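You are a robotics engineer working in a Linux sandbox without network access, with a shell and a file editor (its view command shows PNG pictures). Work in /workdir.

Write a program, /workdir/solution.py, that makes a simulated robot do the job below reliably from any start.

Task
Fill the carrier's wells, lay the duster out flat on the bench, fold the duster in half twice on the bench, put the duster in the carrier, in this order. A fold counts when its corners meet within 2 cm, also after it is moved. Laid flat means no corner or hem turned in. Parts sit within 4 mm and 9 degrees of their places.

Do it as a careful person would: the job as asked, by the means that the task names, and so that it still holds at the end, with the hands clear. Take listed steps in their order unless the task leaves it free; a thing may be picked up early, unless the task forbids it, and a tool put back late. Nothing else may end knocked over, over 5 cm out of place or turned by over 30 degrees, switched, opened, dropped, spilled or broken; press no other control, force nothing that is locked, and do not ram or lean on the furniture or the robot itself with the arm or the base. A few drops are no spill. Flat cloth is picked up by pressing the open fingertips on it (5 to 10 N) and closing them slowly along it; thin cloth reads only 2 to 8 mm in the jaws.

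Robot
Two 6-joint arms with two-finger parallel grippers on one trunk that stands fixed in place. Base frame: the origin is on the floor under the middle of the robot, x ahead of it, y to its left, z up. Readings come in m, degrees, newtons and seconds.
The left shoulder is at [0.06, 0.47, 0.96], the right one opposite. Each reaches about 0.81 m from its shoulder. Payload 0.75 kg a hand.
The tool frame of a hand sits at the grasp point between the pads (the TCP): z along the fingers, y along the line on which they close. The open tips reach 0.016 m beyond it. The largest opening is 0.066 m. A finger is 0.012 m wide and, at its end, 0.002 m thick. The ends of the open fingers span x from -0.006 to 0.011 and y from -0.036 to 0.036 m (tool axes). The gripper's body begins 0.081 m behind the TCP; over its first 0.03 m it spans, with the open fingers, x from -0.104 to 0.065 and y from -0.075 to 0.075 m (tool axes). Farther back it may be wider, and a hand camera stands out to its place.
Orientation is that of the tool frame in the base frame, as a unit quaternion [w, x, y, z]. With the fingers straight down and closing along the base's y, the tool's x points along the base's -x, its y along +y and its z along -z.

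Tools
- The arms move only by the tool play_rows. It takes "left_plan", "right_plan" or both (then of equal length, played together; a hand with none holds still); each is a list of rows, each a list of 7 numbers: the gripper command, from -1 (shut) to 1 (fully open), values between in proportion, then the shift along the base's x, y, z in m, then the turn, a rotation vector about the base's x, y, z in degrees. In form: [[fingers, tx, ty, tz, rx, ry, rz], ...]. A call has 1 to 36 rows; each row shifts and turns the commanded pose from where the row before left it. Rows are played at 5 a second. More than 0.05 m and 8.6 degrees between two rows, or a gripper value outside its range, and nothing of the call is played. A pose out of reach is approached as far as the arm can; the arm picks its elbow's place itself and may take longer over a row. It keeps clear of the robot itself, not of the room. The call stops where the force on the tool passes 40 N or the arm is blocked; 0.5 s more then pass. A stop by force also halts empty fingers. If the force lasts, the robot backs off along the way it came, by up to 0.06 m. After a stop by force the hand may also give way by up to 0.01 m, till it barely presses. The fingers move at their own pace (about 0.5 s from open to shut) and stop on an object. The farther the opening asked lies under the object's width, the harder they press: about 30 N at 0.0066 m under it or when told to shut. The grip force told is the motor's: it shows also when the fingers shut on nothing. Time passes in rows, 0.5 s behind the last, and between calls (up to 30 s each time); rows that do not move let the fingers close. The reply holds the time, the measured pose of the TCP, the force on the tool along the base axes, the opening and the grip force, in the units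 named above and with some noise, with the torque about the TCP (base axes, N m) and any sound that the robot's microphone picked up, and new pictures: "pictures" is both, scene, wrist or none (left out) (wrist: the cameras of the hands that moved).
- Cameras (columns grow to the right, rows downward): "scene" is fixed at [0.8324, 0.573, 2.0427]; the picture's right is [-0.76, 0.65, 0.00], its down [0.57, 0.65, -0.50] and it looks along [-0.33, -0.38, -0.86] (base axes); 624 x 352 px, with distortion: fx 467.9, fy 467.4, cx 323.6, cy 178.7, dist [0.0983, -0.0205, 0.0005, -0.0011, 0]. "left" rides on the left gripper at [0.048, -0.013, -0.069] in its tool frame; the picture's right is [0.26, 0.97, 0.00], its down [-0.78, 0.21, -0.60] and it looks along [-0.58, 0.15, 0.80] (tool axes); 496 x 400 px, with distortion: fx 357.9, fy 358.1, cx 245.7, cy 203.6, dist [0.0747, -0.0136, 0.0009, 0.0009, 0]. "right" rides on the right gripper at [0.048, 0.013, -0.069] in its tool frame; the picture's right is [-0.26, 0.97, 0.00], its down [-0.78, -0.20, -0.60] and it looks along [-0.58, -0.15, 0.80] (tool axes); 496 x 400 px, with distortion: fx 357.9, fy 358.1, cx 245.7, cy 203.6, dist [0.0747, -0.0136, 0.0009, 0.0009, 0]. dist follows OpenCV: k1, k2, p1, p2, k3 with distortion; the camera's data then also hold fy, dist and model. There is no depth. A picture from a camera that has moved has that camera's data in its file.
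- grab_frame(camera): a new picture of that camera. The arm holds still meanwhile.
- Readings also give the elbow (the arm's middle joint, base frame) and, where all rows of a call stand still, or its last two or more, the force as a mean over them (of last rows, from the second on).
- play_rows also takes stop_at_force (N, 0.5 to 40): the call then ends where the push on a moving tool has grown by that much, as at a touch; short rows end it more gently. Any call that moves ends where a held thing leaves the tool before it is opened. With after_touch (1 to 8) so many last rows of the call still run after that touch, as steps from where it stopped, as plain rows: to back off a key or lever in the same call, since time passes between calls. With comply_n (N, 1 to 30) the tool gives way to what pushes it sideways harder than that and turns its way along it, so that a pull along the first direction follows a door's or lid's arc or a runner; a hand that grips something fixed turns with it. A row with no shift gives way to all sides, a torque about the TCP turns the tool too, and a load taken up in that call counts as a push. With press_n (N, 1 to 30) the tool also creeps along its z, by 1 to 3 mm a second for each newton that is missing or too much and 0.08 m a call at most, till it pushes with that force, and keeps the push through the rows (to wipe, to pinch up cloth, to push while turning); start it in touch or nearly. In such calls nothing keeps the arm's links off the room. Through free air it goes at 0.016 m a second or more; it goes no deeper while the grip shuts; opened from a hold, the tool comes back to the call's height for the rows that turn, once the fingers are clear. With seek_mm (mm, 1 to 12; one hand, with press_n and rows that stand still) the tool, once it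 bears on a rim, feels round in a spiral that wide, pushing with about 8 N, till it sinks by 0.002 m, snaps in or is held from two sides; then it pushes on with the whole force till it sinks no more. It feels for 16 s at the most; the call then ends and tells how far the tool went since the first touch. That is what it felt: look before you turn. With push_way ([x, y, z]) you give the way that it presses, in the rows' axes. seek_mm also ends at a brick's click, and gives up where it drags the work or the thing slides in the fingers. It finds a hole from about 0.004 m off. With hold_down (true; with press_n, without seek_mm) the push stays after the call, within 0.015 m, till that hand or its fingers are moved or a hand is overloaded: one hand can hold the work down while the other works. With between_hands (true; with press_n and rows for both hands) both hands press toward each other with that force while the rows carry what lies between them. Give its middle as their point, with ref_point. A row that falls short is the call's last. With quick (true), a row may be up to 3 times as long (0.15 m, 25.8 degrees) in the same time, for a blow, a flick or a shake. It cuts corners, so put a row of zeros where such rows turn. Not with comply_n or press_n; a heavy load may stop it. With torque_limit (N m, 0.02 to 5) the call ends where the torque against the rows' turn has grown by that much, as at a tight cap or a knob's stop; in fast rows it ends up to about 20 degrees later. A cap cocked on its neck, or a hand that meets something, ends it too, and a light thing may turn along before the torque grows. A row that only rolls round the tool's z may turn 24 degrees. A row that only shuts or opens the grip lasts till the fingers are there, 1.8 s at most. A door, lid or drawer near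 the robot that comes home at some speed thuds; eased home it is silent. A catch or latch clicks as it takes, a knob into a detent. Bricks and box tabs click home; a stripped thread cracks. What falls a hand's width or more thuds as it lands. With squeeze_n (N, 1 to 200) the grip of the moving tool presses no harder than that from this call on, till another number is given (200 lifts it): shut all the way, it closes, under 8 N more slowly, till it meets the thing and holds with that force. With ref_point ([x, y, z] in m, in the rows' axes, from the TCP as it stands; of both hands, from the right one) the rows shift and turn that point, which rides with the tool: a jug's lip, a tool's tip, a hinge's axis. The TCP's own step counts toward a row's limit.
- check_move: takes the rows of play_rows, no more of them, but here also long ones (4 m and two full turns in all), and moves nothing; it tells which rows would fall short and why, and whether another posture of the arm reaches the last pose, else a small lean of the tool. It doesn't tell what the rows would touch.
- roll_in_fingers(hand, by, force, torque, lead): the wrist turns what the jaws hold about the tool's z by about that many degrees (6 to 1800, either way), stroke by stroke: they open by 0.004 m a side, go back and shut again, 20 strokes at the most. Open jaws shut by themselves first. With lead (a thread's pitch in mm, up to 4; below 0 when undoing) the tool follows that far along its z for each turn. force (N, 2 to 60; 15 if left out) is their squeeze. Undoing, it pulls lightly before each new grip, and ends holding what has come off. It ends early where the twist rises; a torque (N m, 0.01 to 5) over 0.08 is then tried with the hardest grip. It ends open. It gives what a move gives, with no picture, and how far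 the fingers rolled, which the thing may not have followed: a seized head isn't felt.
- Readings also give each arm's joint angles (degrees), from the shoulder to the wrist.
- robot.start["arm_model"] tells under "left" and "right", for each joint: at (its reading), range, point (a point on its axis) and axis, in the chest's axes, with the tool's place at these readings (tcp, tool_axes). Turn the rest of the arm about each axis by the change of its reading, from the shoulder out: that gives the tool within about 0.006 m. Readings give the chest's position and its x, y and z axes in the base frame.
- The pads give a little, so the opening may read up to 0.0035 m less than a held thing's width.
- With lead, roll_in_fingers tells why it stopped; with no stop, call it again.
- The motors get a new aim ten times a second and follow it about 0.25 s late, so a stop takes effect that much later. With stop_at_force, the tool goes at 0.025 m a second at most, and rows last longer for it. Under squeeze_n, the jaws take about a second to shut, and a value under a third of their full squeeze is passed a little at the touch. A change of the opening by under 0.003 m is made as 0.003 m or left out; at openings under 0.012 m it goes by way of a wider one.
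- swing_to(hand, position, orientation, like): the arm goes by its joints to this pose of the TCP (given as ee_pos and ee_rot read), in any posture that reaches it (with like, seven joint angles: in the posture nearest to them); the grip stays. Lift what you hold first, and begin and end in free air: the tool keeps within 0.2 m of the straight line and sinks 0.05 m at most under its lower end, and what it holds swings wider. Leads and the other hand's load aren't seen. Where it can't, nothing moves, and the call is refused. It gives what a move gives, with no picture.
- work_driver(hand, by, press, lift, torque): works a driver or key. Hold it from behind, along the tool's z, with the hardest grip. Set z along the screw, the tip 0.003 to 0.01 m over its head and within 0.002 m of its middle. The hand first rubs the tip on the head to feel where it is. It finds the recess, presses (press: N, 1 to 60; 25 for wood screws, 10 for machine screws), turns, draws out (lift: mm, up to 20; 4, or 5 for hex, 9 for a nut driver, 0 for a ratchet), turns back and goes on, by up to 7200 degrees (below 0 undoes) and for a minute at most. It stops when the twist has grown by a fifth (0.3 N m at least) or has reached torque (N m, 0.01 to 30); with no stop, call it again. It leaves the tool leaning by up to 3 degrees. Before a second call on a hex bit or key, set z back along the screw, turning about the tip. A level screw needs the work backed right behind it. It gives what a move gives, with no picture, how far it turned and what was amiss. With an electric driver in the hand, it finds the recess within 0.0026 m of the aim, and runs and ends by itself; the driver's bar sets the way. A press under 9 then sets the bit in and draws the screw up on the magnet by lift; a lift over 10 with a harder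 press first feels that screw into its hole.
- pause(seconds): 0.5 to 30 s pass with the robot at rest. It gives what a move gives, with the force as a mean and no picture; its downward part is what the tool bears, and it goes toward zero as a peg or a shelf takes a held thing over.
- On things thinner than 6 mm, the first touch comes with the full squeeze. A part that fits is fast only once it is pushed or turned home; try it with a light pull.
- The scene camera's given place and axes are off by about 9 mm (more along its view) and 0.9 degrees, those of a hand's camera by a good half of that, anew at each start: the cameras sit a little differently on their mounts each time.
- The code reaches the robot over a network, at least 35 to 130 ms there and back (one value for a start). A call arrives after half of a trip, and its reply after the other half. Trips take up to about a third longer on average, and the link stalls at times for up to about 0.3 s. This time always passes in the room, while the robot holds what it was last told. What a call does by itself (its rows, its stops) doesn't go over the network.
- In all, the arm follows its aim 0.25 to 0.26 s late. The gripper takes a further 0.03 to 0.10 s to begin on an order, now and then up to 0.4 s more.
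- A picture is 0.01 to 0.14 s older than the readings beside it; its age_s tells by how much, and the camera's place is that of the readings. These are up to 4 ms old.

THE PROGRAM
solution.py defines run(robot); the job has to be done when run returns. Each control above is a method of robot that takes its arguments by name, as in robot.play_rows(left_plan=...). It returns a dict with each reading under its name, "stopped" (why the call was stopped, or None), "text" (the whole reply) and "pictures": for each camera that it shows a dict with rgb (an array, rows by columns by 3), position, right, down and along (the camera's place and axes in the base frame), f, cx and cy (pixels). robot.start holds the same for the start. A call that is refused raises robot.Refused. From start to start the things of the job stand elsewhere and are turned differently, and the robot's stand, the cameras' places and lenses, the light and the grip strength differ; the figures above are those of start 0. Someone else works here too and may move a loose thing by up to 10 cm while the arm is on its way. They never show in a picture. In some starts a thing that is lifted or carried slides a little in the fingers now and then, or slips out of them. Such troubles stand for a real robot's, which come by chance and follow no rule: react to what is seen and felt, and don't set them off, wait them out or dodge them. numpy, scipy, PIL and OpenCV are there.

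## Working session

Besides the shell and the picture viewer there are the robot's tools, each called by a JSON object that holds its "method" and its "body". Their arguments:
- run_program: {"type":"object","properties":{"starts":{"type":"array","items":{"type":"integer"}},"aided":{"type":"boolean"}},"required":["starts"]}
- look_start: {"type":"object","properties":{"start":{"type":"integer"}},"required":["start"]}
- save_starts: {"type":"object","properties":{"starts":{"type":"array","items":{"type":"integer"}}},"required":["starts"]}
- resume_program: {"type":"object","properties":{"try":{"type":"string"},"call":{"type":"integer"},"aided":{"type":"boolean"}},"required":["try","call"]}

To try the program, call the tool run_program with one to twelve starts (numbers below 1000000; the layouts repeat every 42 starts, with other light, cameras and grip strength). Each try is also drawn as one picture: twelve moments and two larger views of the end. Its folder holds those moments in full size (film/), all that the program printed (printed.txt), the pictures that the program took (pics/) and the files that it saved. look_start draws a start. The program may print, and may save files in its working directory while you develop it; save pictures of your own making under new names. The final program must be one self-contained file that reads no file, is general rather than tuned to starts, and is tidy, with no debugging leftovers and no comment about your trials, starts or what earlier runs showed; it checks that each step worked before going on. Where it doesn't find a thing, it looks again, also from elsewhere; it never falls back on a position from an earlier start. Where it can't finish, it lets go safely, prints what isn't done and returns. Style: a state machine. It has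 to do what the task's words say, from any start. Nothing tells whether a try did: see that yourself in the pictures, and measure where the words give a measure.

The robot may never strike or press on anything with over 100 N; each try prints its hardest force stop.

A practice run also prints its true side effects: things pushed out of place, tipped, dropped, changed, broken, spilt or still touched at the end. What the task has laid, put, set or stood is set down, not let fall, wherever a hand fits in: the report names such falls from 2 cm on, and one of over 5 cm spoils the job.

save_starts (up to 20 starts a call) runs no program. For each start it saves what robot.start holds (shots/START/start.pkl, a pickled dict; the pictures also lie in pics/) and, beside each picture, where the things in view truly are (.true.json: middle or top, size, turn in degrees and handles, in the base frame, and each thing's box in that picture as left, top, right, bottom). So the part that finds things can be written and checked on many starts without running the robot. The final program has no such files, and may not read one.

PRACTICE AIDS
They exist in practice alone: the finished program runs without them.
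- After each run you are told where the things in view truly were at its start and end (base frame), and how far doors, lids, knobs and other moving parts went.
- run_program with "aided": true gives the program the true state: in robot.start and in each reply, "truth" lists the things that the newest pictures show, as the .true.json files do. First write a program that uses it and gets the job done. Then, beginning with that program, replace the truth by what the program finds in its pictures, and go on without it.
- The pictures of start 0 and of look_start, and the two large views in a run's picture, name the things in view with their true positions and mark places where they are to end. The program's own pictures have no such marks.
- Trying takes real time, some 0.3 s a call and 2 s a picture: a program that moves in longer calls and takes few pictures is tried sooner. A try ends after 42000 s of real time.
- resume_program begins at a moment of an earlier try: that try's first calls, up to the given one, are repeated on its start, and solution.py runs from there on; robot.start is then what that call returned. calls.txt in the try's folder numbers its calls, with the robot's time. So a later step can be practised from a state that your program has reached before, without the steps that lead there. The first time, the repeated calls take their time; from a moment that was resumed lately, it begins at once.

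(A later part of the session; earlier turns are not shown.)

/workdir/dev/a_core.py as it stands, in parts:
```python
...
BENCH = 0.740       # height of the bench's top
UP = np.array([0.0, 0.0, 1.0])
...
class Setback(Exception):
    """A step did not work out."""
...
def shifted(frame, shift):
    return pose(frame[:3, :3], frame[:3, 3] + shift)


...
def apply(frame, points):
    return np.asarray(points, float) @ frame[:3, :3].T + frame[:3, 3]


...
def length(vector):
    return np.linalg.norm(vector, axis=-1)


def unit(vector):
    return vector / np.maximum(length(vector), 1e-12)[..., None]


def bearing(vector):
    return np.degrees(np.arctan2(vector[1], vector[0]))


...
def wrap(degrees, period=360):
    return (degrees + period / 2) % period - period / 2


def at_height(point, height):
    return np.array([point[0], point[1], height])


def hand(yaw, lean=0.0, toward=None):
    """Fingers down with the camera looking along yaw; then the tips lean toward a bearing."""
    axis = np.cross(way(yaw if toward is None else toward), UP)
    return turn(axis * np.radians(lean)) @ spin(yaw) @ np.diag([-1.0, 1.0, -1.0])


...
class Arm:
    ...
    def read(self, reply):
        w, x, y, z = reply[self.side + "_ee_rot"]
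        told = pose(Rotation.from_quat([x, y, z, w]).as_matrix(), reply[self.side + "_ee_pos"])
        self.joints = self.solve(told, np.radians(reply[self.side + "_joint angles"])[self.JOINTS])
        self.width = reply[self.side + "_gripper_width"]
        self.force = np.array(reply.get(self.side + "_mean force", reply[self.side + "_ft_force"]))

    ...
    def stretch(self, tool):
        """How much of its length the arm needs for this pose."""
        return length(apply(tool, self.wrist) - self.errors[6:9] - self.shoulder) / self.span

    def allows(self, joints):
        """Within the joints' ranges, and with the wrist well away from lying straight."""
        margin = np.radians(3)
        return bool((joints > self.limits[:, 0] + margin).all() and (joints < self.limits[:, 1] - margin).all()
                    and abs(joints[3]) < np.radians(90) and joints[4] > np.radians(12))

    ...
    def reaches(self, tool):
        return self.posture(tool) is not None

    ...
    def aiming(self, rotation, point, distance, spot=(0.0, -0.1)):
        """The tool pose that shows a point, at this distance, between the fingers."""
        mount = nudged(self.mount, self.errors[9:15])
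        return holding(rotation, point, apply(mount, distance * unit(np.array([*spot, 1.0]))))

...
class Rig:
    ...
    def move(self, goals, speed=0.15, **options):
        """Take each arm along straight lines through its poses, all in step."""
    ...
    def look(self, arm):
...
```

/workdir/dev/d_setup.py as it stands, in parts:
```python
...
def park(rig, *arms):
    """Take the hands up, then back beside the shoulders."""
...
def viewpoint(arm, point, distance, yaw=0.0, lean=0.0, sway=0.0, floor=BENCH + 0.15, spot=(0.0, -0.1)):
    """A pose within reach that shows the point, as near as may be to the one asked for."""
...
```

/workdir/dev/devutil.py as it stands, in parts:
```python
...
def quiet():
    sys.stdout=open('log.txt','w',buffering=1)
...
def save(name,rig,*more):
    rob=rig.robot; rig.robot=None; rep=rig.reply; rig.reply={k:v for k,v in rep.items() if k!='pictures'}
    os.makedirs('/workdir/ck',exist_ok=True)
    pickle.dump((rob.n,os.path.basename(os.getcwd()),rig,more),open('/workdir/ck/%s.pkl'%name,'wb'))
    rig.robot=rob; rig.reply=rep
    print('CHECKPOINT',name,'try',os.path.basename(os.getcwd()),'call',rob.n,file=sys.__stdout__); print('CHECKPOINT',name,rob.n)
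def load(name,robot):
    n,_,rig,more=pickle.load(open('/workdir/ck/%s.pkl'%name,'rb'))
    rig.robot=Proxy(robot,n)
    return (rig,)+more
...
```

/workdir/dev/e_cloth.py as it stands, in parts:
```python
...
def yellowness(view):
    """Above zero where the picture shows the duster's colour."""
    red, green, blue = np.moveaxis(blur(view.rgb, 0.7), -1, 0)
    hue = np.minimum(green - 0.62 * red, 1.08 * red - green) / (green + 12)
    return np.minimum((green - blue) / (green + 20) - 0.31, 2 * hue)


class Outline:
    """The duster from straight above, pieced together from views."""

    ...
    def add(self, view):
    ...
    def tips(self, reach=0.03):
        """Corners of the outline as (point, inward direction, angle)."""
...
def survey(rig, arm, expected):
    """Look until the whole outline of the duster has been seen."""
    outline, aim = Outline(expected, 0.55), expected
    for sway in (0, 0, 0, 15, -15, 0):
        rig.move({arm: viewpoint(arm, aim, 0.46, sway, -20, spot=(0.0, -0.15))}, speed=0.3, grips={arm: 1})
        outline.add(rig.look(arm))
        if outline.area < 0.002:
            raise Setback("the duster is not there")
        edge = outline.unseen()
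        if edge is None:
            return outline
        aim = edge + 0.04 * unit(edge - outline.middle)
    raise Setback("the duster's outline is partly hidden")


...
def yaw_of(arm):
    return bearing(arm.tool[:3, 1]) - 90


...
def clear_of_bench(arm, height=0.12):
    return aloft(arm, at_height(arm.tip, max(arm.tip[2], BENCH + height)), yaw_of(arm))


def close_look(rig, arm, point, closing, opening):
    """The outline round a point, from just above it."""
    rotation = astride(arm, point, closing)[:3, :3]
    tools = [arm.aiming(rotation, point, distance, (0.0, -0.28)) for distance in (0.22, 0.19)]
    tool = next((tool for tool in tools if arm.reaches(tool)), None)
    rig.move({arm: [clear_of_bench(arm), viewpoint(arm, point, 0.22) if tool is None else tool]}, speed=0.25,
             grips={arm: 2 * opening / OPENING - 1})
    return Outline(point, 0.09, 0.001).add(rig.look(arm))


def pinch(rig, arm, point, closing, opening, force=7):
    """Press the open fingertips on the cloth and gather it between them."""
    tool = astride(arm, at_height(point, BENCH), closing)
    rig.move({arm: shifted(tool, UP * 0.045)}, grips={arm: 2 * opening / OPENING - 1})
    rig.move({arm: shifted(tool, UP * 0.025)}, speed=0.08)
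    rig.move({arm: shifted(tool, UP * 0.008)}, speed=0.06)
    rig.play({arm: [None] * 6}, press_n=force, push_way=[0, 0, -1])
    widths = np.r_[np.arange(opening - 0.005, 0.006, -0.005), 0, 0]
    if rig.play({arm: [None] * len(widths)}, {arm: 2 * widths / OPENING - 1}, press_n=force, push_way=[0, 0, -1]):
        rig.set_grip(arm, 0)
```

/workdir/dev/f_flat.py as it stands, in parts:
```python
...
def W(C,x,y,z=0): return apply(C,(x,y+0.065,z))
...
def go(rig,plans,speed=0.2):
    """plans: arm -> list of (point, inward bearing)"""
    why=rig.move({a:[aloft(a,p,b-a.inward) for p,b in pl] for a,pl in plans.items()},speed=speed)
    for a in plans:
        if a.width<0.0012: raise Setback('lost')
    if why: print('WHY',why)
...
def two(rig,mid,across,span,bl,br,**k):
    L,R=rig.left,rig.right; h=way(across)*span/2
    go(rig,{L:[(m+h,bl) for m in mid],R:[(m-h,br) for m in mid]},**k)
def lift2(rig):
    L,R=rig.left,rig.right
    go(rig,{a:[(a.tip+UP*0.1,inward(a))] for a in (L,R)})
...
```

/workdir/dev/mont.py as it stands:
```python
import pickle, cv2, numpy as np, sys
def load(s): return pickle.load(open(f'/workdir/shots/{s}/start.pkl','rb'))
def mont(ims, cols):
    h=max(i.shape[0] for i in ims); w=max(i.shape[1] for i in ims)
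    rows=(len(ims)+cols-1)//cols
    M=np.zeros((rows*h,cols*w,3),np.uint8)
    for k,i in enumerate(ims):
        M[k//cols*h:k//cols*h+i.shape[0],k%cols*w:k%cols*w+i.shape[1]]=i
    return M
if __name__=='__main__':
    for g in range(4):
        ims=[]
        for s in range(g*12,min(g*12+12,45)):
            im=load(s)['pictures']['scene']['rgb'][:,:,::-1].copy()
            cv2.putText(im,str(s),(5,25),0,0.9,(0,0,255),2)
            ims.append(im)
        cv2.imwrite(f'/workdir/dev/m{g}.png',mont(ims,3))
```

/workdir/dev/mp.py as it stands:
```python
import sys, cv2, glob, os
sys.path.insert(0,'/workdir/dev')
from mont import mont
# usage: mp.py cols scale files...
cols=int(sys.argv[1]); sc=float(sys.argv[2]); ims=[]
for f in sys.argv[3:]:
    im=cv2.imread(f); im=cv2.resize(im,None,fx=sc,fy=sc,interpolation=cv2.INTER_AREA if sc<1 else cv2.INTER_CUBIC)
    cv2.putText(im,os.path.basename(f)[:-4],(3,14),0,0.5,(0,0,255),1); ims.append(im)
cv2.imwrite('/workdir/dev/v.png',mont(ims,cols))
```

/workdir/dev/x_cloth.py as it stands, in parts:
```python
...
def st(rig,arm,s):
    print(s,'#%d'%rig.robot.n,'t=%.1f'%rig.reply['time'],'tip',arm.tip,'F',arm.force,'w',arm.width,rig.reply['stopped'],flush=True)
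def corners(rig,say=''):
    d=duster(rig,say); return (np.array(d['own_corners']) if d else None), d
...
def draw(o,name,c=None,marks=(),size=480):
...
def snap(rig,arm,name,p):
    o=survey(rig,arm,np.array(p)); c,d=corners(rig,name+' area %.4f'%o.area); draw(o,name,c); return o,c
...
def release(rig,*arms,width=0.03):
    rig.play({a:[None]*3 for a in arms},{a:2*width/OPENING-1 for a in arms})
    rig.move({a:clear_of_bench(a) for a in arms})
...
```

View /workdir/dev/v.png

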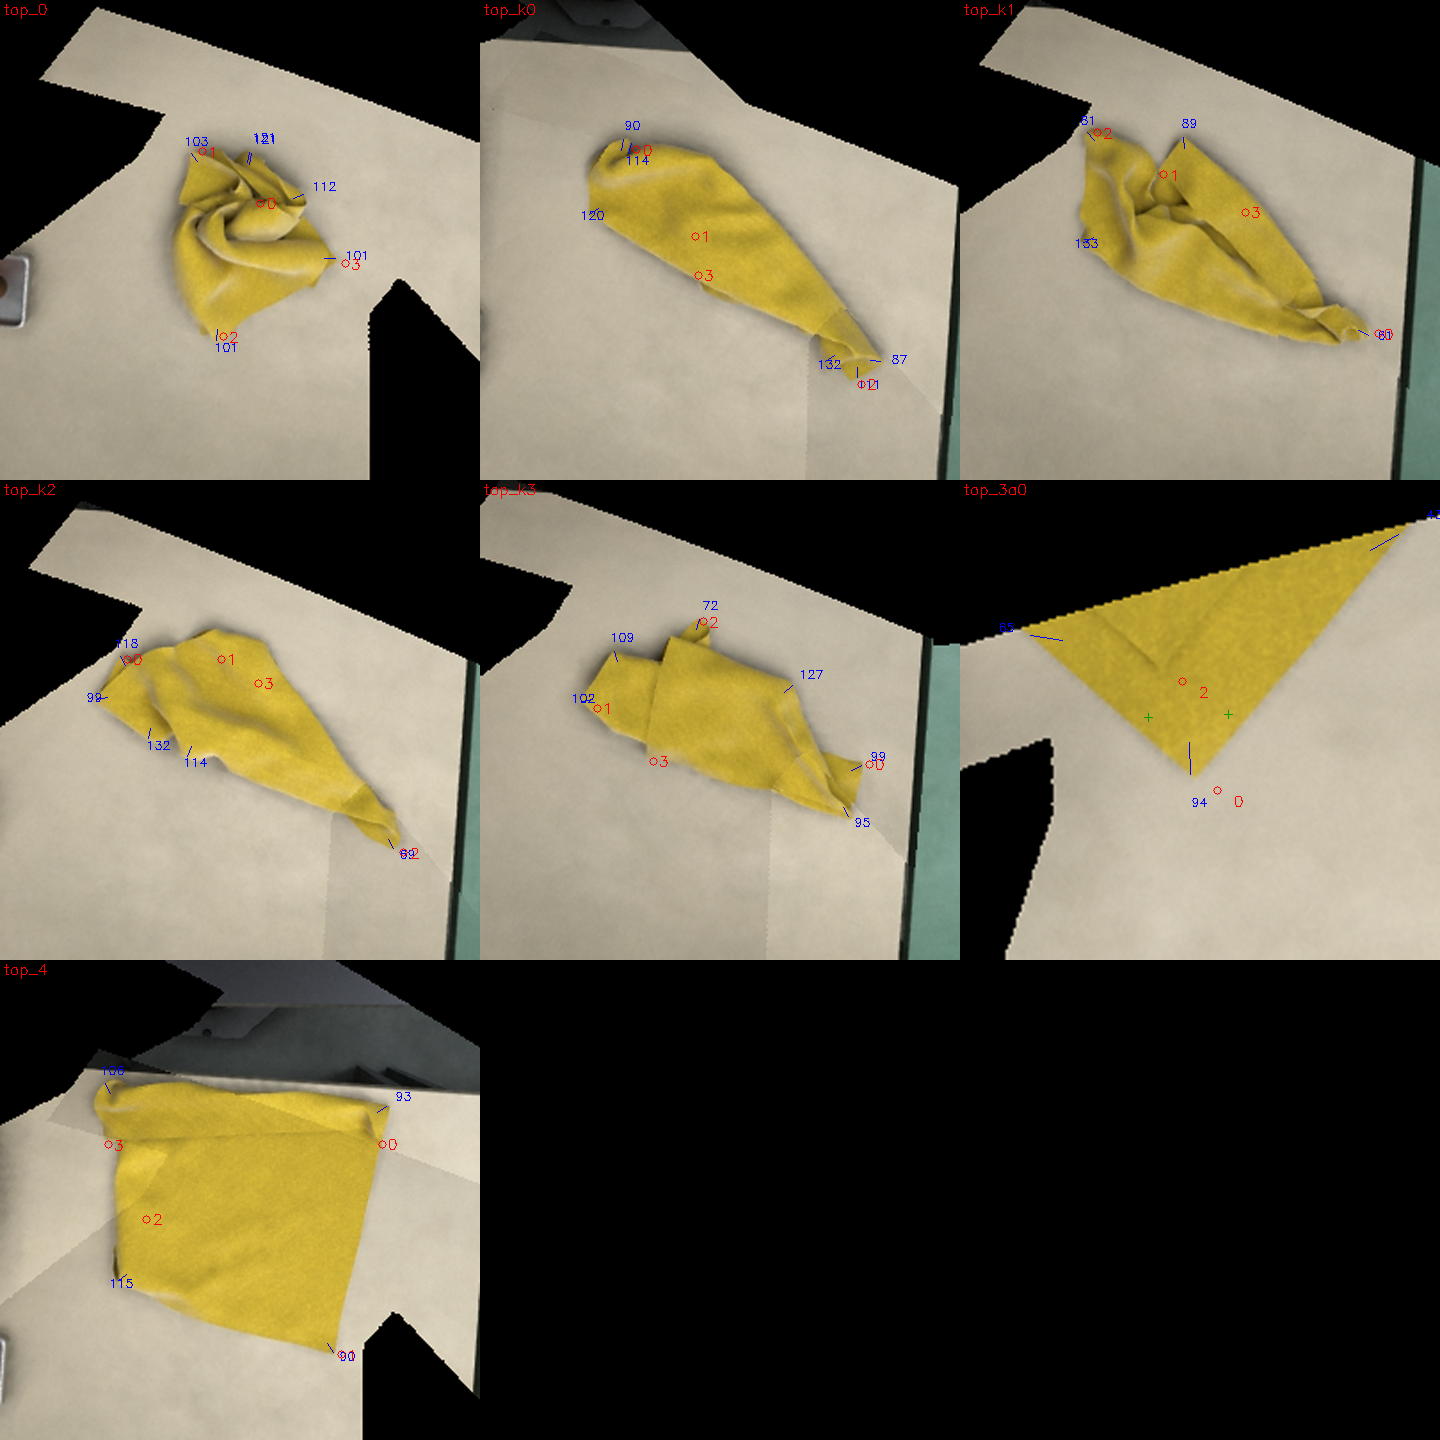

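```bash
cd /workdir; d=$(ls -d runs/*_start* | tail -1); echo $d; ls $d $d/pics; cat $d/calls.txt | tail -6 | cut -c1-200; python3 dev/mp.py 3 0.7 $d/top_ax.png $(ls $d/pics/*left.png | tail -2)
```

```text
runs/025_start1
runs/025_start1:
calls.txt
film
film.png
log.txt
pics
printed.txt
solution.py
top_0.png
top_ax.png

runs/025_start1/pics:
044_scene.json
044_scene.png
046_left.json
046_left.png
047_scene.json
047_scene.png
049_left.json
049_left.png
32 81.3 s grab_frame
33 83.7 s play_rows
34 84.4 s play_rows
35 84.9 s grab_frame
36 87.8 s play_rows
37 88.5 s play_rows
```

View /workdir/dev/v.png

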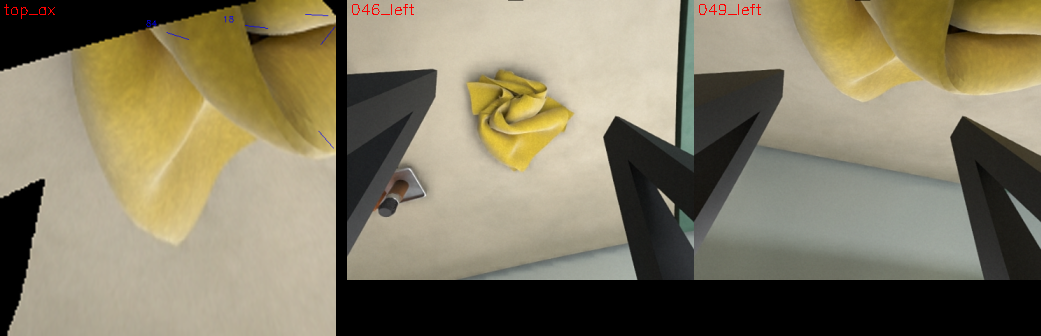

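```bash
cd /workdir; python3 - <<'E'
import sys; sys.path.insert(0,'dev')
from e_cloth import *
from PIL import Image
class V: pass
v=V(); v.rgb=np.float32(Image.open('runs/025_start1/pics/049_left.png').convert('RGB'))
y=yellowness(v)
for p in [(240,130),(235,110),(200,90),(280,110),(300,40),(400,90),(150,150),(300,170),(330,135)]: print(p,v.rgb[p[1],p[0]],round(float(y[p[1],p[0]]),2))
cv2.imwrite('dev/v.png',np.hstack([np.uint8(v.rgb[:200,:,::-1]),cv2.cvtColor(np.uint8((y[:200]>0)*255),cv2.COLOR_GRAY2BGR)]))
E
```

```text
(240, 130) [213. 189. 116.] 0.04
(235, 110) [217. 196. 134.] -0.03
(200, 90) [205. 183. 111.] 0.05
(280, 110) [202. 175.  95.] 0.1
(300, 40) [141. 119.  39.] 0.27
(400, 90) [160. 135.  56.] 0.2
(150, 150) [171. 163. 145.] -0.21
(300, 170) [188. 179. 159.] -0.21
(330, 135) [194. 183. 160.] -0.2
```

View /workdir/dev/v.png

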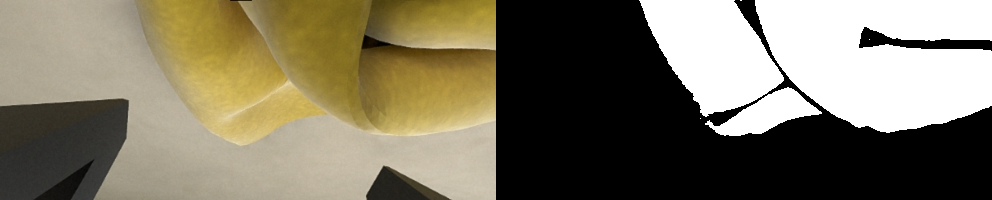

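```bash
cd /workdir; python3 - <<'E'
import re
s=open('dev/e_cloth.py').read()
s=s.replace('''    hue = np.minimum(green - 0.62 * red, 1.08 * red - green) / (green + 12)
    return np.minimum((green - blue) / (green + 20) - 0.31, 2 * hue)
''','''    hue = np.minimum(green - 0.62 * red, 1.08 * red - green) / (green + 12)
    strength = (green - blue) / (green + 20)
    pale = view.clear & (strength < 0.27) & (hue > 0) & (green > 90)
    bench = np.percentile(strength[pale], 70) if pale.sum() > 500 else 0.17
    return np.minimum(strength - bench - 0.13, 2 * hue)
''')
a=s.index('def close_look'); b=s.index('def pinch')
s=s[:a]+'''def overhead(arm, point, distance, yaw=0.0):
    """A pose that shows a point from as steeply above as the arm can reach."""
    toward, best = arm.toward(point), None
    for spot in (-0.15, -0.3):
        for lean in range(-25, 45, 5):
            tool = arm.aiming(hand(toward + yaw, lean, toward), point, distance, (0.0, spot))
            steepness = unit(apply(tool, arm.mount[:3, 3]) - point)[2] + 0.1 * spot
            if (best is None or steepness > best[0]) and tool[2, 3] > BENCH + 0.09 and arm.stretch(tool) < 0.95 \\
                    and arm.reaches(tool):
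                best = steepness, tool
    return viewpoint(arm, point, distance) if best is None else best[1]


def close_look(rig, arm, point, closing, opening):
    """The outline round a point, from just above it."""
    rig.move({arm: [clear_of_bench(arm), overhead(arm, point, 0.24)]}, speed=0.25, grips={arm: 1})
    return Outline(point, 0.09, 0.001).add(rig.look(arm))


'''+s[b:]
s=s.replace('''        rig.move({arm: viewpoint(arm, aim, 0.46, sway, -20, spot=(0.0, -0.15))}, speed=0.3, grips={arm: 1})''','''        rig.move({arm: overhead(arm, aim, 0.46, sway)}, speed=0.3, grips={arm: 1})''')
s=s.replace('''    rig.move({arm: shifted(tool, UP * 0.045)}, grips=''','''    rig.move({arm: [shifted(tool, UP * 0.08), shifted(tool, UP * 0.045)]}, grips=''')
open('dev/e_cloth.py','w').write(s)
s=open('dev/a_core.py').read()
s=s.replace('''        margin = np.radians(3)
''','''        margin = np.radians(5)
''')
open('dev/a_core.py','w').write(s)
E
python3 - <<'E'
import pickle,numpy as np
s=pickle.load(open('/workdir/shots/1/start.pkl','rb')); print(s['arm_model']['left']['range'],s['arm_model']['right']['range'])
E
cat > dev/show.sh <<'E'
#!/bin/bash
# usage: show.sh cols scale globs...   (globs relative to the newest run)
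cd /workdir; d=$(ls -d runs/*_start* | tail -1); echo $d; cut -c1-220 $d/log.txt | tail -${N:-60}
c=$1; s=$2; shift 2; f=""
for g in "$@"; do case $g in last:*) IFS=: read _ n p <<<"$g"; f="$f $(ls $d/pics/*$p.png 2>/dev/null | tail -$n)";; *) f="$f $(ls $d/$g 2>/dev/null)";; esac; done
if [ -n "${f// /}" ]; then python3 dev/mp.py $c $s $f; else python3 -c "import cv2,numpy as np; cv2.imwrite('/workdir/dev/v.png',np.zeros((8,8,3),np.uint8))"; fi
E
chmod +x dev/show.sh
```

```text
[[-175.0, 175.0], [-104.0, 70.0], [0.0, 0.0], [2.0, 178.0], [-175.0, 175.0], [-105.0, 126.0], [-175.0, 175.0]] [[-175.0, 175.0], [-104.0, 70.0], [0.0, 0.0], [2.0, 178.0], [-175.0, 175.0], [-105.0, 126.0], [-175.0, 175.0]]
```

{"method": "resume_program", "body": {"try": "016_start1", "call": 32, "aided": true}}

```text
start 1: the program ran to its end; ended at 170 s after 64 calls; force stops 0; side effects: hc cloth is still touched; picture: runs/026_start1/film.png
truly, at the start (base frame, m): screen spray middle [0.57, -0.365, 0.796], turned -93.0 degrees; contact cleaner middle [0.578, -0.236, 0.791], turned -93.0 degrees; dusting brush middle [0.585, -0.111, 0.784], turned -93.0 degrees; heat paste middle [0.566, -0.43, 0.767], turned -93.0 degrees; solder dispenser middle [0.574, -0.3, 0.775], turned -93.0 degrees; fuse pack middle [0.581, -0.171, 0.77], turned -93.0 degrees; duster middle [0.51, 0.17, 0.761], its own corners [[0.484, 0.178, 0.741], [0.426, 0.112, 0.761], [0.634, 0.136, 0.741], [0.552, 0.273, 0.742]], 24% lying open; bench top [0.577, -0.206, 0.74], turned -93.0 degrees; carrier top [0.389, -0.21, 0.744], turned -93.0 degrees; house-call carrier middle [0.385, -0.275, 0.757], turned -93.0 degrees; long steel tray middle [0.576, -0.27, 0.746], turned -93.0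 degrees; folded blue t-shirt middle [0.436, -0.683, 0.769], turned -92.0 degrees; folded blue t-shirt middle [0.442, -0.691, 0.749], turned -95.0 degrees
truly, at the end (base frame, m): screen spray middle [0.57, -0.365, 0.796], turned -93.0 degrees; contact cleaner middle [0.578, -0.236, 0.791], turned -93.0 degrees; dusting brush middle [0.585, -0.111, 0.784], turned -93.0 degrees; heat paste middle [0.566, -0.43, 0.767], turned -93.0 degrees; solder dispenser middle [0.574, -0.3, 0.775], turned -93.0 degrees; fuse pack middle [0.581, -0.171, 0.77], turned -93.0 degrees; duster middle [0.389, 0.18, 0.969], its own corners [[0.456, 0.327, 0.819], [0.383, 0.031, 0.798], [0.373, 0.004, 1.106], [0.425, 0.325, 1.091]], 9% lying open; carrier top [0.389, -0.21, 0.744], turned -93.0 degrees
CHECKPOINT two_1 try 026_start1 call 76
```

```bash
cd /workdir; dev/show.sh 4 0.7 'top_[a1lr]*.png' last:2:scene
```

```text
runs/026_start1
0 area 0.0261 #35 open 0.24 top 0.809 own [[0.484, 0.178, 0.741], [0.426, 0.112, 0.761], [0.634, 0.136, 0.741], [0.552, 0.273, 0.742]] {}
tip moved [ 0.004 -0.002  0.   ] angle 96 dir change -3
pinched aim [0.6142 0.1281 0.74  ] #42 t=98.4 tip [0.6197 0.1195 0.7464] F [-2.28  1.47  8.22] w 0.0024 None
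lifted #43 t=99.4 tip [0.6127 0.1242 0.7566] F [ 8.  -5.5 -3.4] w 0.0024 None
1 area 0.0374 #51 open 0.34 top 0.799 own [[0.482, 0.179, 0.741], [0.402, 0.143, 0.76], [0.438, -0.023, 0.741], [0.648, 0.139, 0.742]] {}
tip moved [-0.0007  0.0005  0.    ] angle 91 dir change 2
pinched aim [0.6145 0.1222 0.74  ] #58 t=126.0 tip [0.618  0.1171 0.7463] F [-4.05  3.96  8.84] w 0.0024 None
lifted #59 t=127.1 tip [0.6119 0.1215 0.7586] F [ 7.9 -6.7 -3.4] w 0.0024 None
tip moved [0.0057 0.0004 0.    ] angle 75 dir change -5
   #63 ['right hand out of reach, approached as far as the arm can: row 2 (row 2: the arm would meet the other arm; short by 0.008 m and 0.0 degrees)']
   #64 ['right hand out of reach, approached as far as the arm can: row 1 (row 1: the arm would meet the other arm; short by 0.011 m and 0.0 degrees)']
   #65 ["right hand out of reach, approached as far as the arm can: row 1 (row 1: the arm would meet the robot's body; short by 0.0 m and 0.0 degrees)"]
   #66 ["right hand out of reach, approached as far as the arm can: row 1 (row 1: the arm would meet the robot's body; short by 0.0 m and 0.0 degrees)"]
pinched aim [ 0.451  -0.0137  0.74  ] #67 t=138.1 tip [ 0.4507 -0.012   0.7703] F [1.48 1.71 1.26] w 0.0 None
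lifted #68 t=139.1 tip [ 0.4473 -0.0155  0.7906] F [-0.5  0.  -3.7] w 0.0 None
tip moved [ 0.0012 -0.0003  0.    ] angle 75 dir change -0
pinched aim [ 0.4571 -0.0106  0.74  ] #75 t=150.6 tip [ 0.4596 -0.0076  0.7481] F [-0.6  -0.12  9.42] w 0.0024 None
lifted #76 t=151.6 tip [ 0.4567 -0.0122  0.764 ] F [ 0.5  0.5 -2.7] w 0.0024 None
CHECKPOINT two_1 76
hang #79 open 0.2 top 1.116 own [[0.421, 0.262, 0.814], [0.309, -0.017, 0.818], [0.412, -0.021, 1.095], [0.423, 0.251, 1.099]] {}
0.218 [ 8.  -4.4  4.5] [-0.2  0.7 -2. ] 0.0024 0.0024 [0.4169 0.228  1.1107] [0.3979 0.0108 1.1023] None
0.228 [ 6.6 -4.4  4.8] [ 1.2  1.3 -3.6] 0.0024 0.0024 [0.4175 0.2377 1.111 ] [0.3979 0.0108 1.1023] None
0.238 [ 6.9 -3.7  4.1] [ 0.6  1.2 -2.8] 0.0024 0.0024 [0.4177 0.2476 1.1115] [0.3979 0.0108 1.1023] None
0.247 [ 6.9 -4.4  4.6] [ 1.6  1.3 -3.3] 0.0024 0.0024 [0.4183 0.2574 1.1125] [0.3979 0.011  1.1024] None
 #84 open 0.13 top 1.115 own [[0.458, 0.275, 0.817], [0.343, -0.007, 0.81], [0.412, -0.021, 1.095], [0.425, 0.29, 1.1]] {}
0.256 [ 6.  -4.9  4. ] [-0.1  0.9 -3.8] 0.0024 0.0024 [0.418  0.2658 1.1123] [0.398  0.0111 1.1024] None
0.262 [ 6.4 -5.7  3.7] [-0.1  1.1 -2.8] 0.0024 0.0024 [0.4169 0.273  1.1117] [0.3964 0.0121 1.1029] None
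0.264 [ 6.2 -7.2  3.5] [ 1.   5.2 -2.7] 0.0024 0.0024 [0.4156 0.2781 1.1119] [0.3927 0.0148 1.1031] None
0.266 [ 5.7 -9.7  3.2] [ 1.3  6.2 -2. ] 0.0024 0.0024 [0.4135 0.2822 1.112 ] [0.389  0.0171 1.103 ] None
 #89 open 0.13 top 1.114 own [[0.458, 0.291, 0.818], [0.332, 0.013, 0.809], [0.404, -0.014, 1.096], [0.429, 0.301, 1.09]] {}
0.268 [  5.1 -11.9   3.1] [ 0.9  8.6 -2.8] 0.0024 0.0024 [0.4129 0.2867 1.1114] [0.3857 0.0199 1.1036] None
0.272 [  4.8 -13.    4. ] [ 1.5  9.5 -2.9] 0.0024 0.0024 [0.4113 0.2923 1.1118] [0.3832 0.0221 1.1043] None
0.273 [  4.3 -15.7   4.6] [ 1.2 11.5 -2.7] 0.0024 0.0024 [0.4106 0.2961 1.1118] [0.3801 0.0246 1.1048] None
0.275 [  3.3 -17.5   3.5] [ 2.  12.7 -2.5] 0.0024 0.0024 [0.4102 0.3    1.1119] [0.3776 0.0271 1.1056] None
 #94 open 0.1 top 1.115 own [[0.455, 0.312, 0.819], [0.352, 0.025, 0.802], [0.387, -0.003, 1.098], [0.425, 0.315, 1.091]] {}
0.276 [  4.1 -20.8   3.8] [ 2.3 14.5 -2.5] 0.0024 0.0024 [0.4093 0.3037 1.112 ] [0.3748 0.0296 1.1063] None
0.282 [  2.  -20.    2.1] [ 1.8 15.9 -3.4] 0.0024 0.0024 [0.4104 0.3113 1.1122] [0.3722 0.0316 1.1068] None
```

View /workdir/dev/v.png

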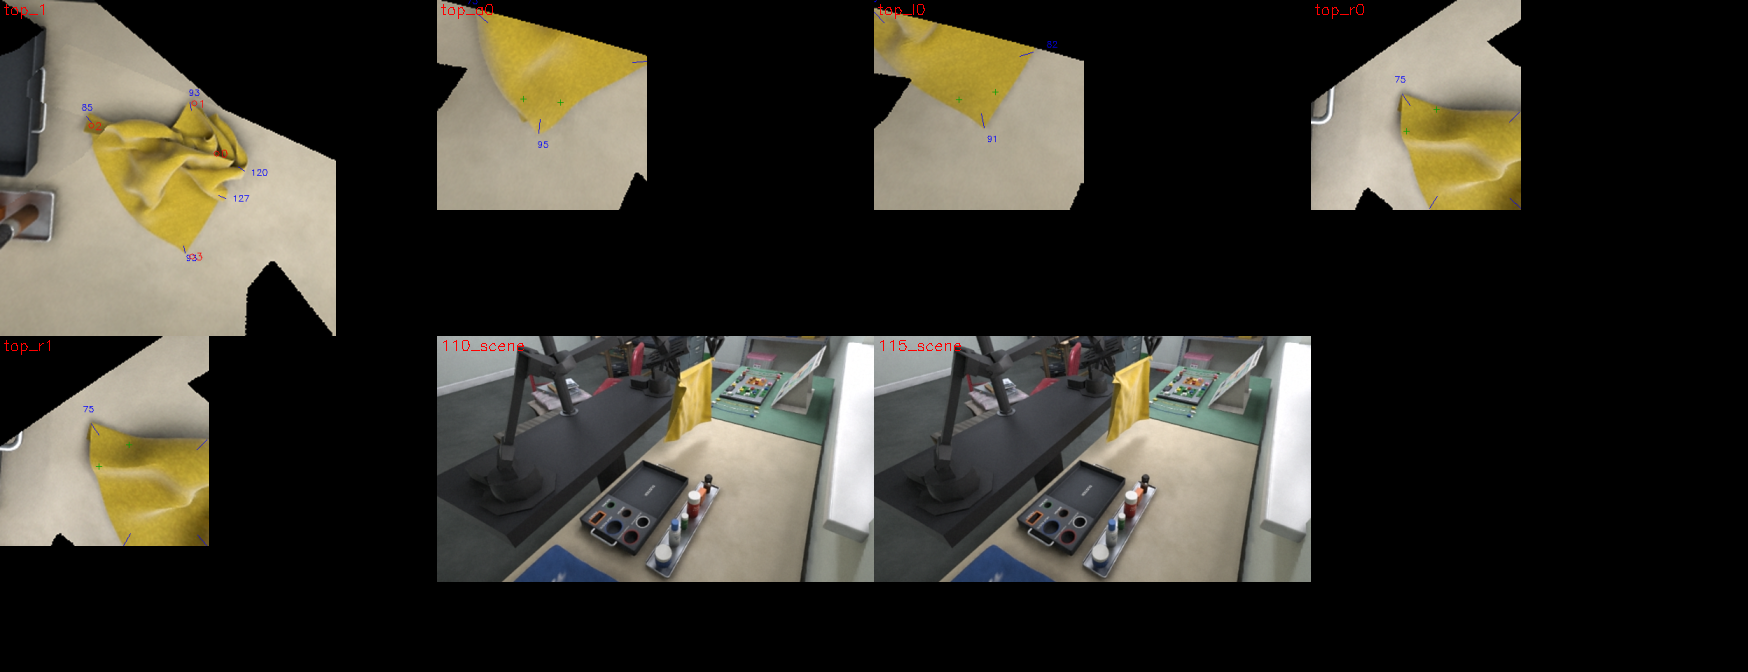

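```bash
cd /workdir; cat >> dev/f_flat.py <<'E'
def tauten(rig,most=0.46):
    L,R=rig.left,rig.right; w=unit((L.tip-R.tip)*[1,1,0]); base=None
    while length(L.tip-R.tip)<most:
        before=length(L.tip-R.tip)
        rig.move({L:shifted(L.tool,w*0.014)},speed=0.08)
        pull=(R.force-L.force)@w/2; span=length(L.tip-R.tip)
        print('  span %.3f gain %.3f pull %.1f'%(span,span-before,pull))
        if base is None: base=pull
        if span-before<0.007 or pull-base>3: break
    return span
def lay(rig,C,span,y,xs,zs,bl,br,speed=0.2):
    yaw=bearing(C[:3,0])
    two(rig,[W(C,x,y+span/2,z) for x,z in zip(xs,zs)],yaw+90,span,yaw+bl,yaw+br,speed=speed)
E
cat > solution.py <<'E'
import sys; sys.path.insert(0,'/workdir/dev')
from f_flat import *
def run(robot):
    quiet()
    rig,cal=load('two_1',robot); L=rig.left; R=rig.right; C=cal.carrier; yaw=bearing(C[:3,0])
    lift2(rig)
    two(rig,[W(C,-0.02,0.32,0.37)],yaw+90,0.2,yaw-110,yaw+110)
    span=tauten(rig)-0.004; corners(rig,'hang')
    lay(rig,C,span,0.2,[-0.19,-0.19],[0.36,0.27],-110,110); corners(rig,'over edge')
    lay(rig,C,span,0.2,[-0.08,0.03,0.12,0.18],[0.26,0.19,0.09,0.02],-125,125); corners(rig,'laid'); st(rig,L,'L'); st(rig,R,'R')
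    release(rig,L,R); park(rig,R)
    o,c=snap(rig,L,'1',W(C,0.05,0.35)); save('lay1_1',rig,cal,o)
E
```

```text
(no output)
```

{"method": "resume_program", "body": {"try": "026_start1", "call": 76, "aided": true}}

```text
start 1: the program ran to its end; ended at 187 s after 23 calls; force stops 0; side effects: none; picture: runs/027_start1/film.png
truly, at the start (base frame, m): screen spray middle [0.57, -0.365, 0.796], turned -93.0 degrees; contact cleaner middle [0.578, -0.236, 0.791], turned -93.0 degrees; dusting brush middle [0.585, -0.111, 0.784], turned -93.0 degrees; heat paste middle [0.566, -0.43, 0.767], turned -93.0 degrees; solder dispenser middle [0.574, -0.3, 0.775], turned -93.0 degrees; fuse pack middle [0.581, -0.171, 0.77], turned -93.0 degrees; duster middle [0.51, 0.17, 0.761], its own corners [[0.484, 0.178, 0.741], [0.426, 0.112, 0.761], [0.634, 0.136, 0.741], [0.552, 0.273, 0.742]], 24% lying open; bench top [0.577, -0.206, 0.74], turned -93.0 degrees; carrier top [0.389, -0.21, 0.744], turned -93.0 degrees; house-call carrier middle [0.385, -0.275, 0.757], turned -93.0 degrees; long steel tray middle [0.576, -0.27, 0.746], turned -93.0 degrees; folded blue t-shirt middle [0.436, -0.683, 0.769], turned -92.0 degrees; folded blue t-shirt middle [0.442, -0.691, 0.749], turned -95.0 degrees
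truly, at the end (base frame, m): screen spray middle [0.57, -0.365, 0.796], turned -93.0 degrees; contact cleaner middle [0.578, -0.236, 0.791], turned -93.0 degrees; dusting brush middle [0.585, -0.111, 0.784], turned -93.0 degrees; heat paste middle [0.566, -0.43, 0.767], turned -93.0 degrees; solder dispenser middle [0.574, -0.3, 0.775], turned -93.0 degrees; fuse pack middle [0.581, -0.171, 0.77], turned -93.0 degrees; duster middle [0.444, 0.111, 0.741], its own corners [[0.294, 0.296, 0.741], [0.269, -0.04, 0.741], [0.597, -0.064, 0.741], [0.62, 0.254, 0.741]], 96% lying open; carrier top [0.389, -0.21, 0.744], turned -93.0 degrees; folded blue t-shirt middle [0.436, -0.683, 0.769], turned -92.0 degrees; folded blue t-shirt middle [0.442, -0.691, 0.749], turned -95.0 degrees; house-call carrier middle [0.385, -0.275, 0.757], turned -93.0 degrees
CHECKPOINT lay1_1 try 027_start1 call 99
```

```bash
cd /workdir; dev/show.sh 3 0.7 'top_*.png' last:4:scene
```

```text
runs/027_start1
  span 0.204 gain 0.014 pull 1.7
  span 0.218 gain 0.013 pull 2.0
  span 0.233 gain 0.015 pull 1.6
  span 0.246 gain 0.013 pull 2.5
  span 0.258 gain 0.012 pull 2.7
  span 0.264 gain 0.006 pull 4.1
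hang #85 open 0.13 top 1.126 own [[0.434, 0.293, 0.828], [0.321, 0.006, 0.822], [0.388, -0.018, 1.108], [0.413, 0.297, 1.103]] {}
over edge #87 open 0.11 top 1.024 own [[0.248, 0.28, 0.716], [0.173, -0.021, 0.71], [0.22, -0.04, 1.023], [0.237, 0.274, 0.992]] {}
laid #89 open 0.9 top 0.761 own [[0.294, 0.296, 0.741], [0.268, -0.04, 0.741], [0.599, -0.051, 0.752], [0.609, 0.239, 0.741]] {}
L #89 t=168.3 tip [0.5869 0.2292 0.7536] F [-7.4  1.3  2.5] w 0.0024 None
R #89 t=168.3 tip [ 0.5706 -0.0313  0.7546] F [-5.5 -2.8  1.6] w 0.0024 None
1 area 0.1084 #99 open 0.96 top 0.751 own [[0.294, 0.296, 0.741], [0.269, -0.04, 0.741], [0.597, -0.064, 0.741], [0.62, 0.254, 0.741]] {}
CHECKPOINT lay1_1 99
```

View /workdir/dev/v.png

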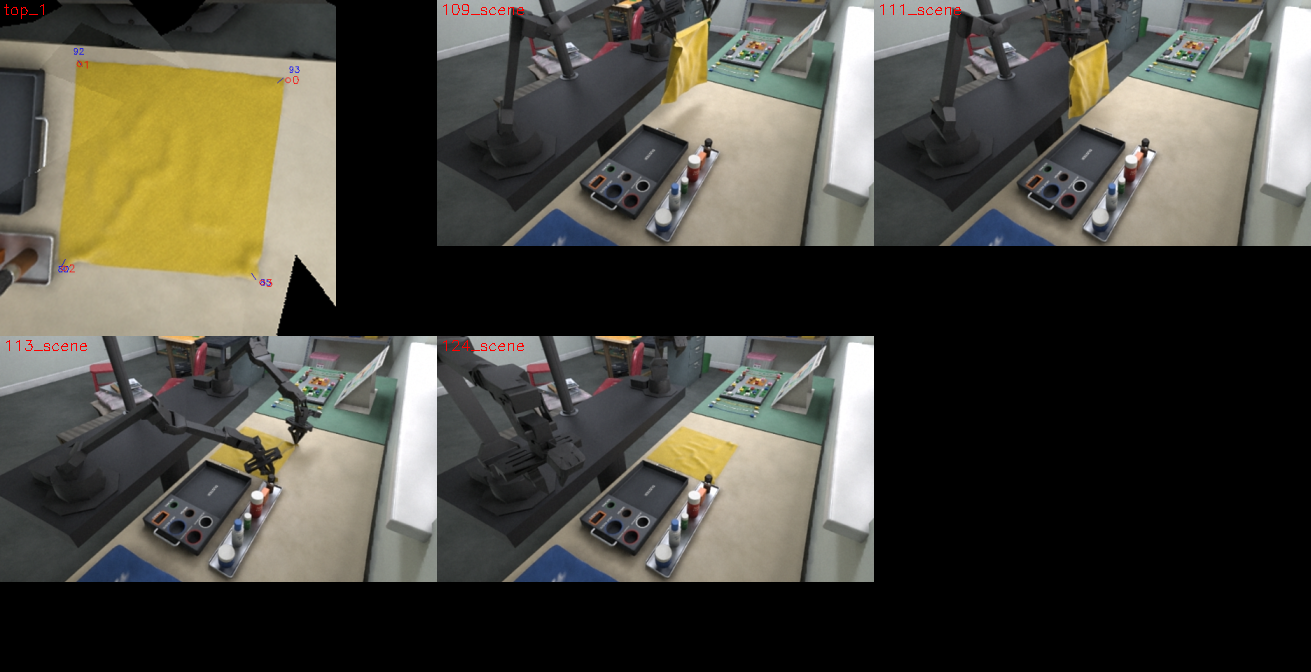

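```bash
cd /workdir; cat >> dev/f_flat.py <<'E'
def hem_pinch(rig,arm,p,a,b,name,opening=0.03,edge=0.007,side=0.018,force=7):
    """corner p; a: into the cloth across the held hem; b: along the held hem"""
    for k in range(3):
        o=close_look(rig,arm,p+0.02*(a+b),0,0)
        t=min(o.tips(0.04),key=lambda t:length(t[0]-p)); print('tip moved',t[0]-p,'angle %.0f'%t[2]); p=t[0]
        q=p+a*(edge+0.003*k+opening/2)+b*side; draw(o,name+str(k),None,[q+a*opening/2,q-a*opening/2],300)
        pinch(rig,arm,q,bearing(a),opening,force); st(rig,arm,'pinched aim %s'%q)
        arm.inward=wrap(bearing(a)-yaw_of(arm)); arm.anchor=arm.tip
        rig.move({arm:shifted(arm.tool,UP*0.015)},speed=0.08); st(rig,arm,'lifted')
        if arm.width>0.0012: return
    raise Setback('no hold')
def square(o,C):
    P=[t[0] for t in o.tips(0.05)]; m=o.middle
    return [max(P,key=lambda p:(p-m)@(C[:3,:3]@np.array([sx,sy,0]))) for sx,sy in ((-1,1),(-1,-1),(1,1),(1,-1))]
def pairs(c):
    return np.round([length(c[i]-c[j]) for i in range(4) for j in range(i)],3)
E
cat > solution.py <<'E'
import sys; sys.path.insert(0,'/workdir/dev')
from f_flat import *
def run(robot):
    quiet()
    rig,cal,o=load('lay1_1',robot); L=rig.left; R=rig.right; C=cal.carrier
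    nl,nr,fl,fr=square(o,C); a=unit(fl+fr-nl-nr); b=unit(nl-nr); print(nl,nr,fl,fr)
    hem_pinch(rig,R,nr,a,b,'r'); hem_pinch(rig,L,nl,a,-b,'l'); corners(rig,'held'); save('hold1_1',rig,cal,o)
    D=0.09; ya=bearing(a)
    go(rig,{L:[(at_height(L.anchor,BENCH+0.02)-a*D,ya)],R:[(at_height(R.anchor,BENCH+0.02)-a*D,ya)]},speed=0.1); corners(rig,'dragged')
    def arc(arm,s,e): 
        s=at_height(s,BENCH); return [(s+(e-s)*f+UP*z,ya) for f,z in ((0.08,0.06),(0.25,0.11),(0.5,0.125),(0.75,0.095),(0.92,0.05))]
    el=fl-a*(D+0.02)-b*0.018; er=fr-a*(D+0.02)+b*0.018
    go(rig,{L:arc(L,L.anchor-a*D,el),R:arc(R,R.anchor-a*D,er)},speed=0.15); corners(rig,'over'); rig.look(L); rig.look(R)
    go(rig,{L:[(el+UP*0.02,ya)],R:[(er+UP*0.02,ya)]},speed=0.08); corners(rig,'down'); st(rig,L,'L'); st(rig,R,'R'); rig.look(L); rig.look(R)
    release(rig,L,R); park(rig,R)
    o,c=snap(rig,L,'1',W(C,0.05,0.35)); print(pairs(c)); save('fold1_1',rig,cal,o)
E
```

```text
(no output)
```

{"method": "resume_program", "body": {"try": "027_start1", "call": 99, "aided": true}}

```text
start 1: the program ran to its end; ended at 270 s after 52 calls; force stops 0; side effects: none; picture: runs/028_start1/film.png
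truly, at the start (base frame, m): screen spray middle [0.57, -0.365, 0.796], turned -93.0 degrees; contact cleaner middle [0.578, -0.236, 0.791], turned -93.0 degrees; dusting brush middle [0.585, -0.111, 0.784], turned -93.0 degrees; heat paste middle [0.566, -0.43, 0.767], turned -93.0 degrees; solder dispenser middle [0.574, -0.3, 0.775], turned -93.0 degrees; fuse pack middle [0.581, -0.171, 0.77], turned -93.0 degrees; duster middle [0.51, 0.17, 0.761], its own corners [[0.484, 0.178, 0.741], [0.426, 0.112, 0.761], [0.634, 0.136, 0.741], [0.552, 0.273, 0.742]], 24% lying open; bench top [0.577, -0.206, 0.74], turned -93.0 degrees; carrier top [0.389, -0.21, 0.744], turned -93.0 degrees; house-call carrier middle [0.385, -0.275, 0.757], turned -93.0 degrees; long steel tray middle [0.576, -0.27, 0.746], turned -93.0 degrees; folded blue t-shirt middle [0.436, -0.683, 0.769], turned -92.0 degrees; folded blue t-shirt middle [0.442, -0.691, 0.749], turned -95.0 degrees
truly, at the end (base frame, m): screen spray middle [0.57, -0.365, 0.796], turned -93.0 degrees; contact cleaner middle [0.578, -0.236, 0.791], turned -93.0 degrees; dusting brush middle [0.585, -0.111, 0.784], turned -93.0 degrees; heat paste middle [0.566, -0.43, 0.767], turned -93.0 degrees; solder dispenser middle [0.574, -0.3, 0.775], turned -93.0 degrees; fuse pack middle [0.581, -0.171, 0.77], turned -93.0 degrees; duster middle [0.439, 0.107, 0.742], its own corners [[0.484, 0.272, 0.747], [0.453, -0.055, 0.744], [0.508, -0.062, 0.741], [0.537, 0.261, 0.741]], 49% lying open; bench top [0.577, -0.206, 0.74], turned -93.0 degrees; carrier top [0.389, -0.21, 0.744], turned -93.0 degrees; folded blue t-shirt middle [0.436, -0.683, 0.769], turned -92.0 degrees; folded blue t-shirt middle [0.442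, -0.691, 0.749], turned -95.0 degrees; house-call carrier middle [0.385, -0.275, 0.757], turned -93.0 degrees; long steel tray middle [0.576, -0.27, 0.746], turned -93.0 degrees
CHECKPOINT hold1_1 try 028_start1 call 133
CHECKPOINT fold1_1 try 028_start1 call 151
```

```bash
cd /workdir; dev/show.sh 4 0.6 'top_*.png' last:2:right last:4:left
```

```text
runs/028_start1
[0.2926 0.2897 0.74  ] [ 0.2646 -0.0443  0.74  ] [0.6106 0.2477 0.74  ] [ 0.5866 -0.0723  0.74  ]
tip moved [0.0066 0.0018 0.    ] angle 90
pinched aim [ 0.2945 -0.027   0.74  ] #106 t=204.5 tip [ 0.2988 -0.0237  0.7443] F [-1.96 -4.3   8.88] w 0.0 None
   #107 play_rows t=206.1 stopped: stopped in row 1 (right hand): the held thing left the tool; the commanded pose is now the measured one
lifted #107 t=206.1 tip [ 0.2975 -0.0259  0.7558] F [0.1 0.8 0. ] w 0.0 stopped in row 1 (right hand): the held thing left the tool; the commanded pose is now the measured one
tip moved [-0.0034  0.0048  0.    ] angle 85
pinched aim [ 0.2941 -0.0226  0.74  ] #114 t=217.3 tip [ 0.298  -0.0178  0.7444] F [-2.18 -4.16  8.66] w 0.0112 None
   #115 play_rows t=218.8 stopped: stopped in row 1 (right hand): the held thing left the tool; the commanded pose is now the measured one
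lifted #115 t=218.8 tip [ 0.2972 -0.0209  0.7528] F [-1.  -2.9 -0.7] w 0.0 stopped in row 1 (right hand): the held thing left the tool; the commanded pose is now the measured one
tip moved [-0.0154  0.0038  0.    ] angle 90
   #122 play_rows t=230.0 stopped: stopped in row 4 (right hand): the held thing left the tool; the commanded pose is now the measured one
pinched aim [ 0.2816 -0.0192  0.74  ] #123 t=231.2 tip [ 0.2833 -0.0135  0.7445] F [0.72 1.53 4.36] w 0.0017 None
lifted #124 t=232.0 tip [ 0.283  -0.0141  0.7561] F [-0.4  1.6 -3.3] w 0.0017 None
tip moved [-0.0108 -0.0061  0.    ] angle 92
pinched aim [0.3022 0.2632 0.74  ] #131 t=244.9 tip [0.3043 0.2616 0.743 ] F [ 0.24 -0.52  9.35] w 0.0105 None
lifted #132 t=245.8 tip [0.3022 0.2634 0.7569] F [-0.6  0.7 -3.2] w 0.002 None
held #133 open 0.96 top 0.765 own [[0.308, 0.289, 0.751], [0.264, -0.03, 0.752], [0.576, -0.067, 0.742], [0.612, 0.254, 0.741]] {}
CHECKPOINT hold1_1 133
   #134 ["right hand out of reach, approached as far as the arm can: row 4 (row 4: the arm would meet the robot's body; short by 0.006 m and 0.0 degrees)"]
WHY out of reach
dragged #135 open 0.96 top 0.771 own [[0.241, 0.291, 0.757], [0.197, -0.022, 0.756], [0.511, -0.064, 0.741], [0.545, 0.262, 0.741]] {}
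over #137 open 0.5 top 0.792 own [[0.481, 0.271, 0.778], [0.439, -0.051, 0.776], [0.505, -0.063, 0.741], [0.535, 0.261, 0.741]] {}
down #141 open 0.49 top 0.765 own [[0.503, 0.269, 0.751], [0.459, -0.053, 0.746], [0.508, -0.063, 0.741], [0.537, 0.261, 0.741]] {}
L #141 t=254.9 tip [0.4978 0.2416 0.7581] F [-5.3  1.1  1.2] w 0.002 None
R #141 t=254.9 tip [ 0.476  -0.0429  0.7589] F [-6.5 -5.4  2.8] w 0.0017 None
1 area 0.0560 #151 open 0.49 top 0.761 own [[0.484, 0.272, 0.747], [0.453, -0.055, 0.744], [0.508, -0.062, 0.741], [0.537, 0.261, 0.741]] {}
[0.328 0.335 0.056 0.054 0.327 0.324]
CHECKPOINT fold1_1 151
```

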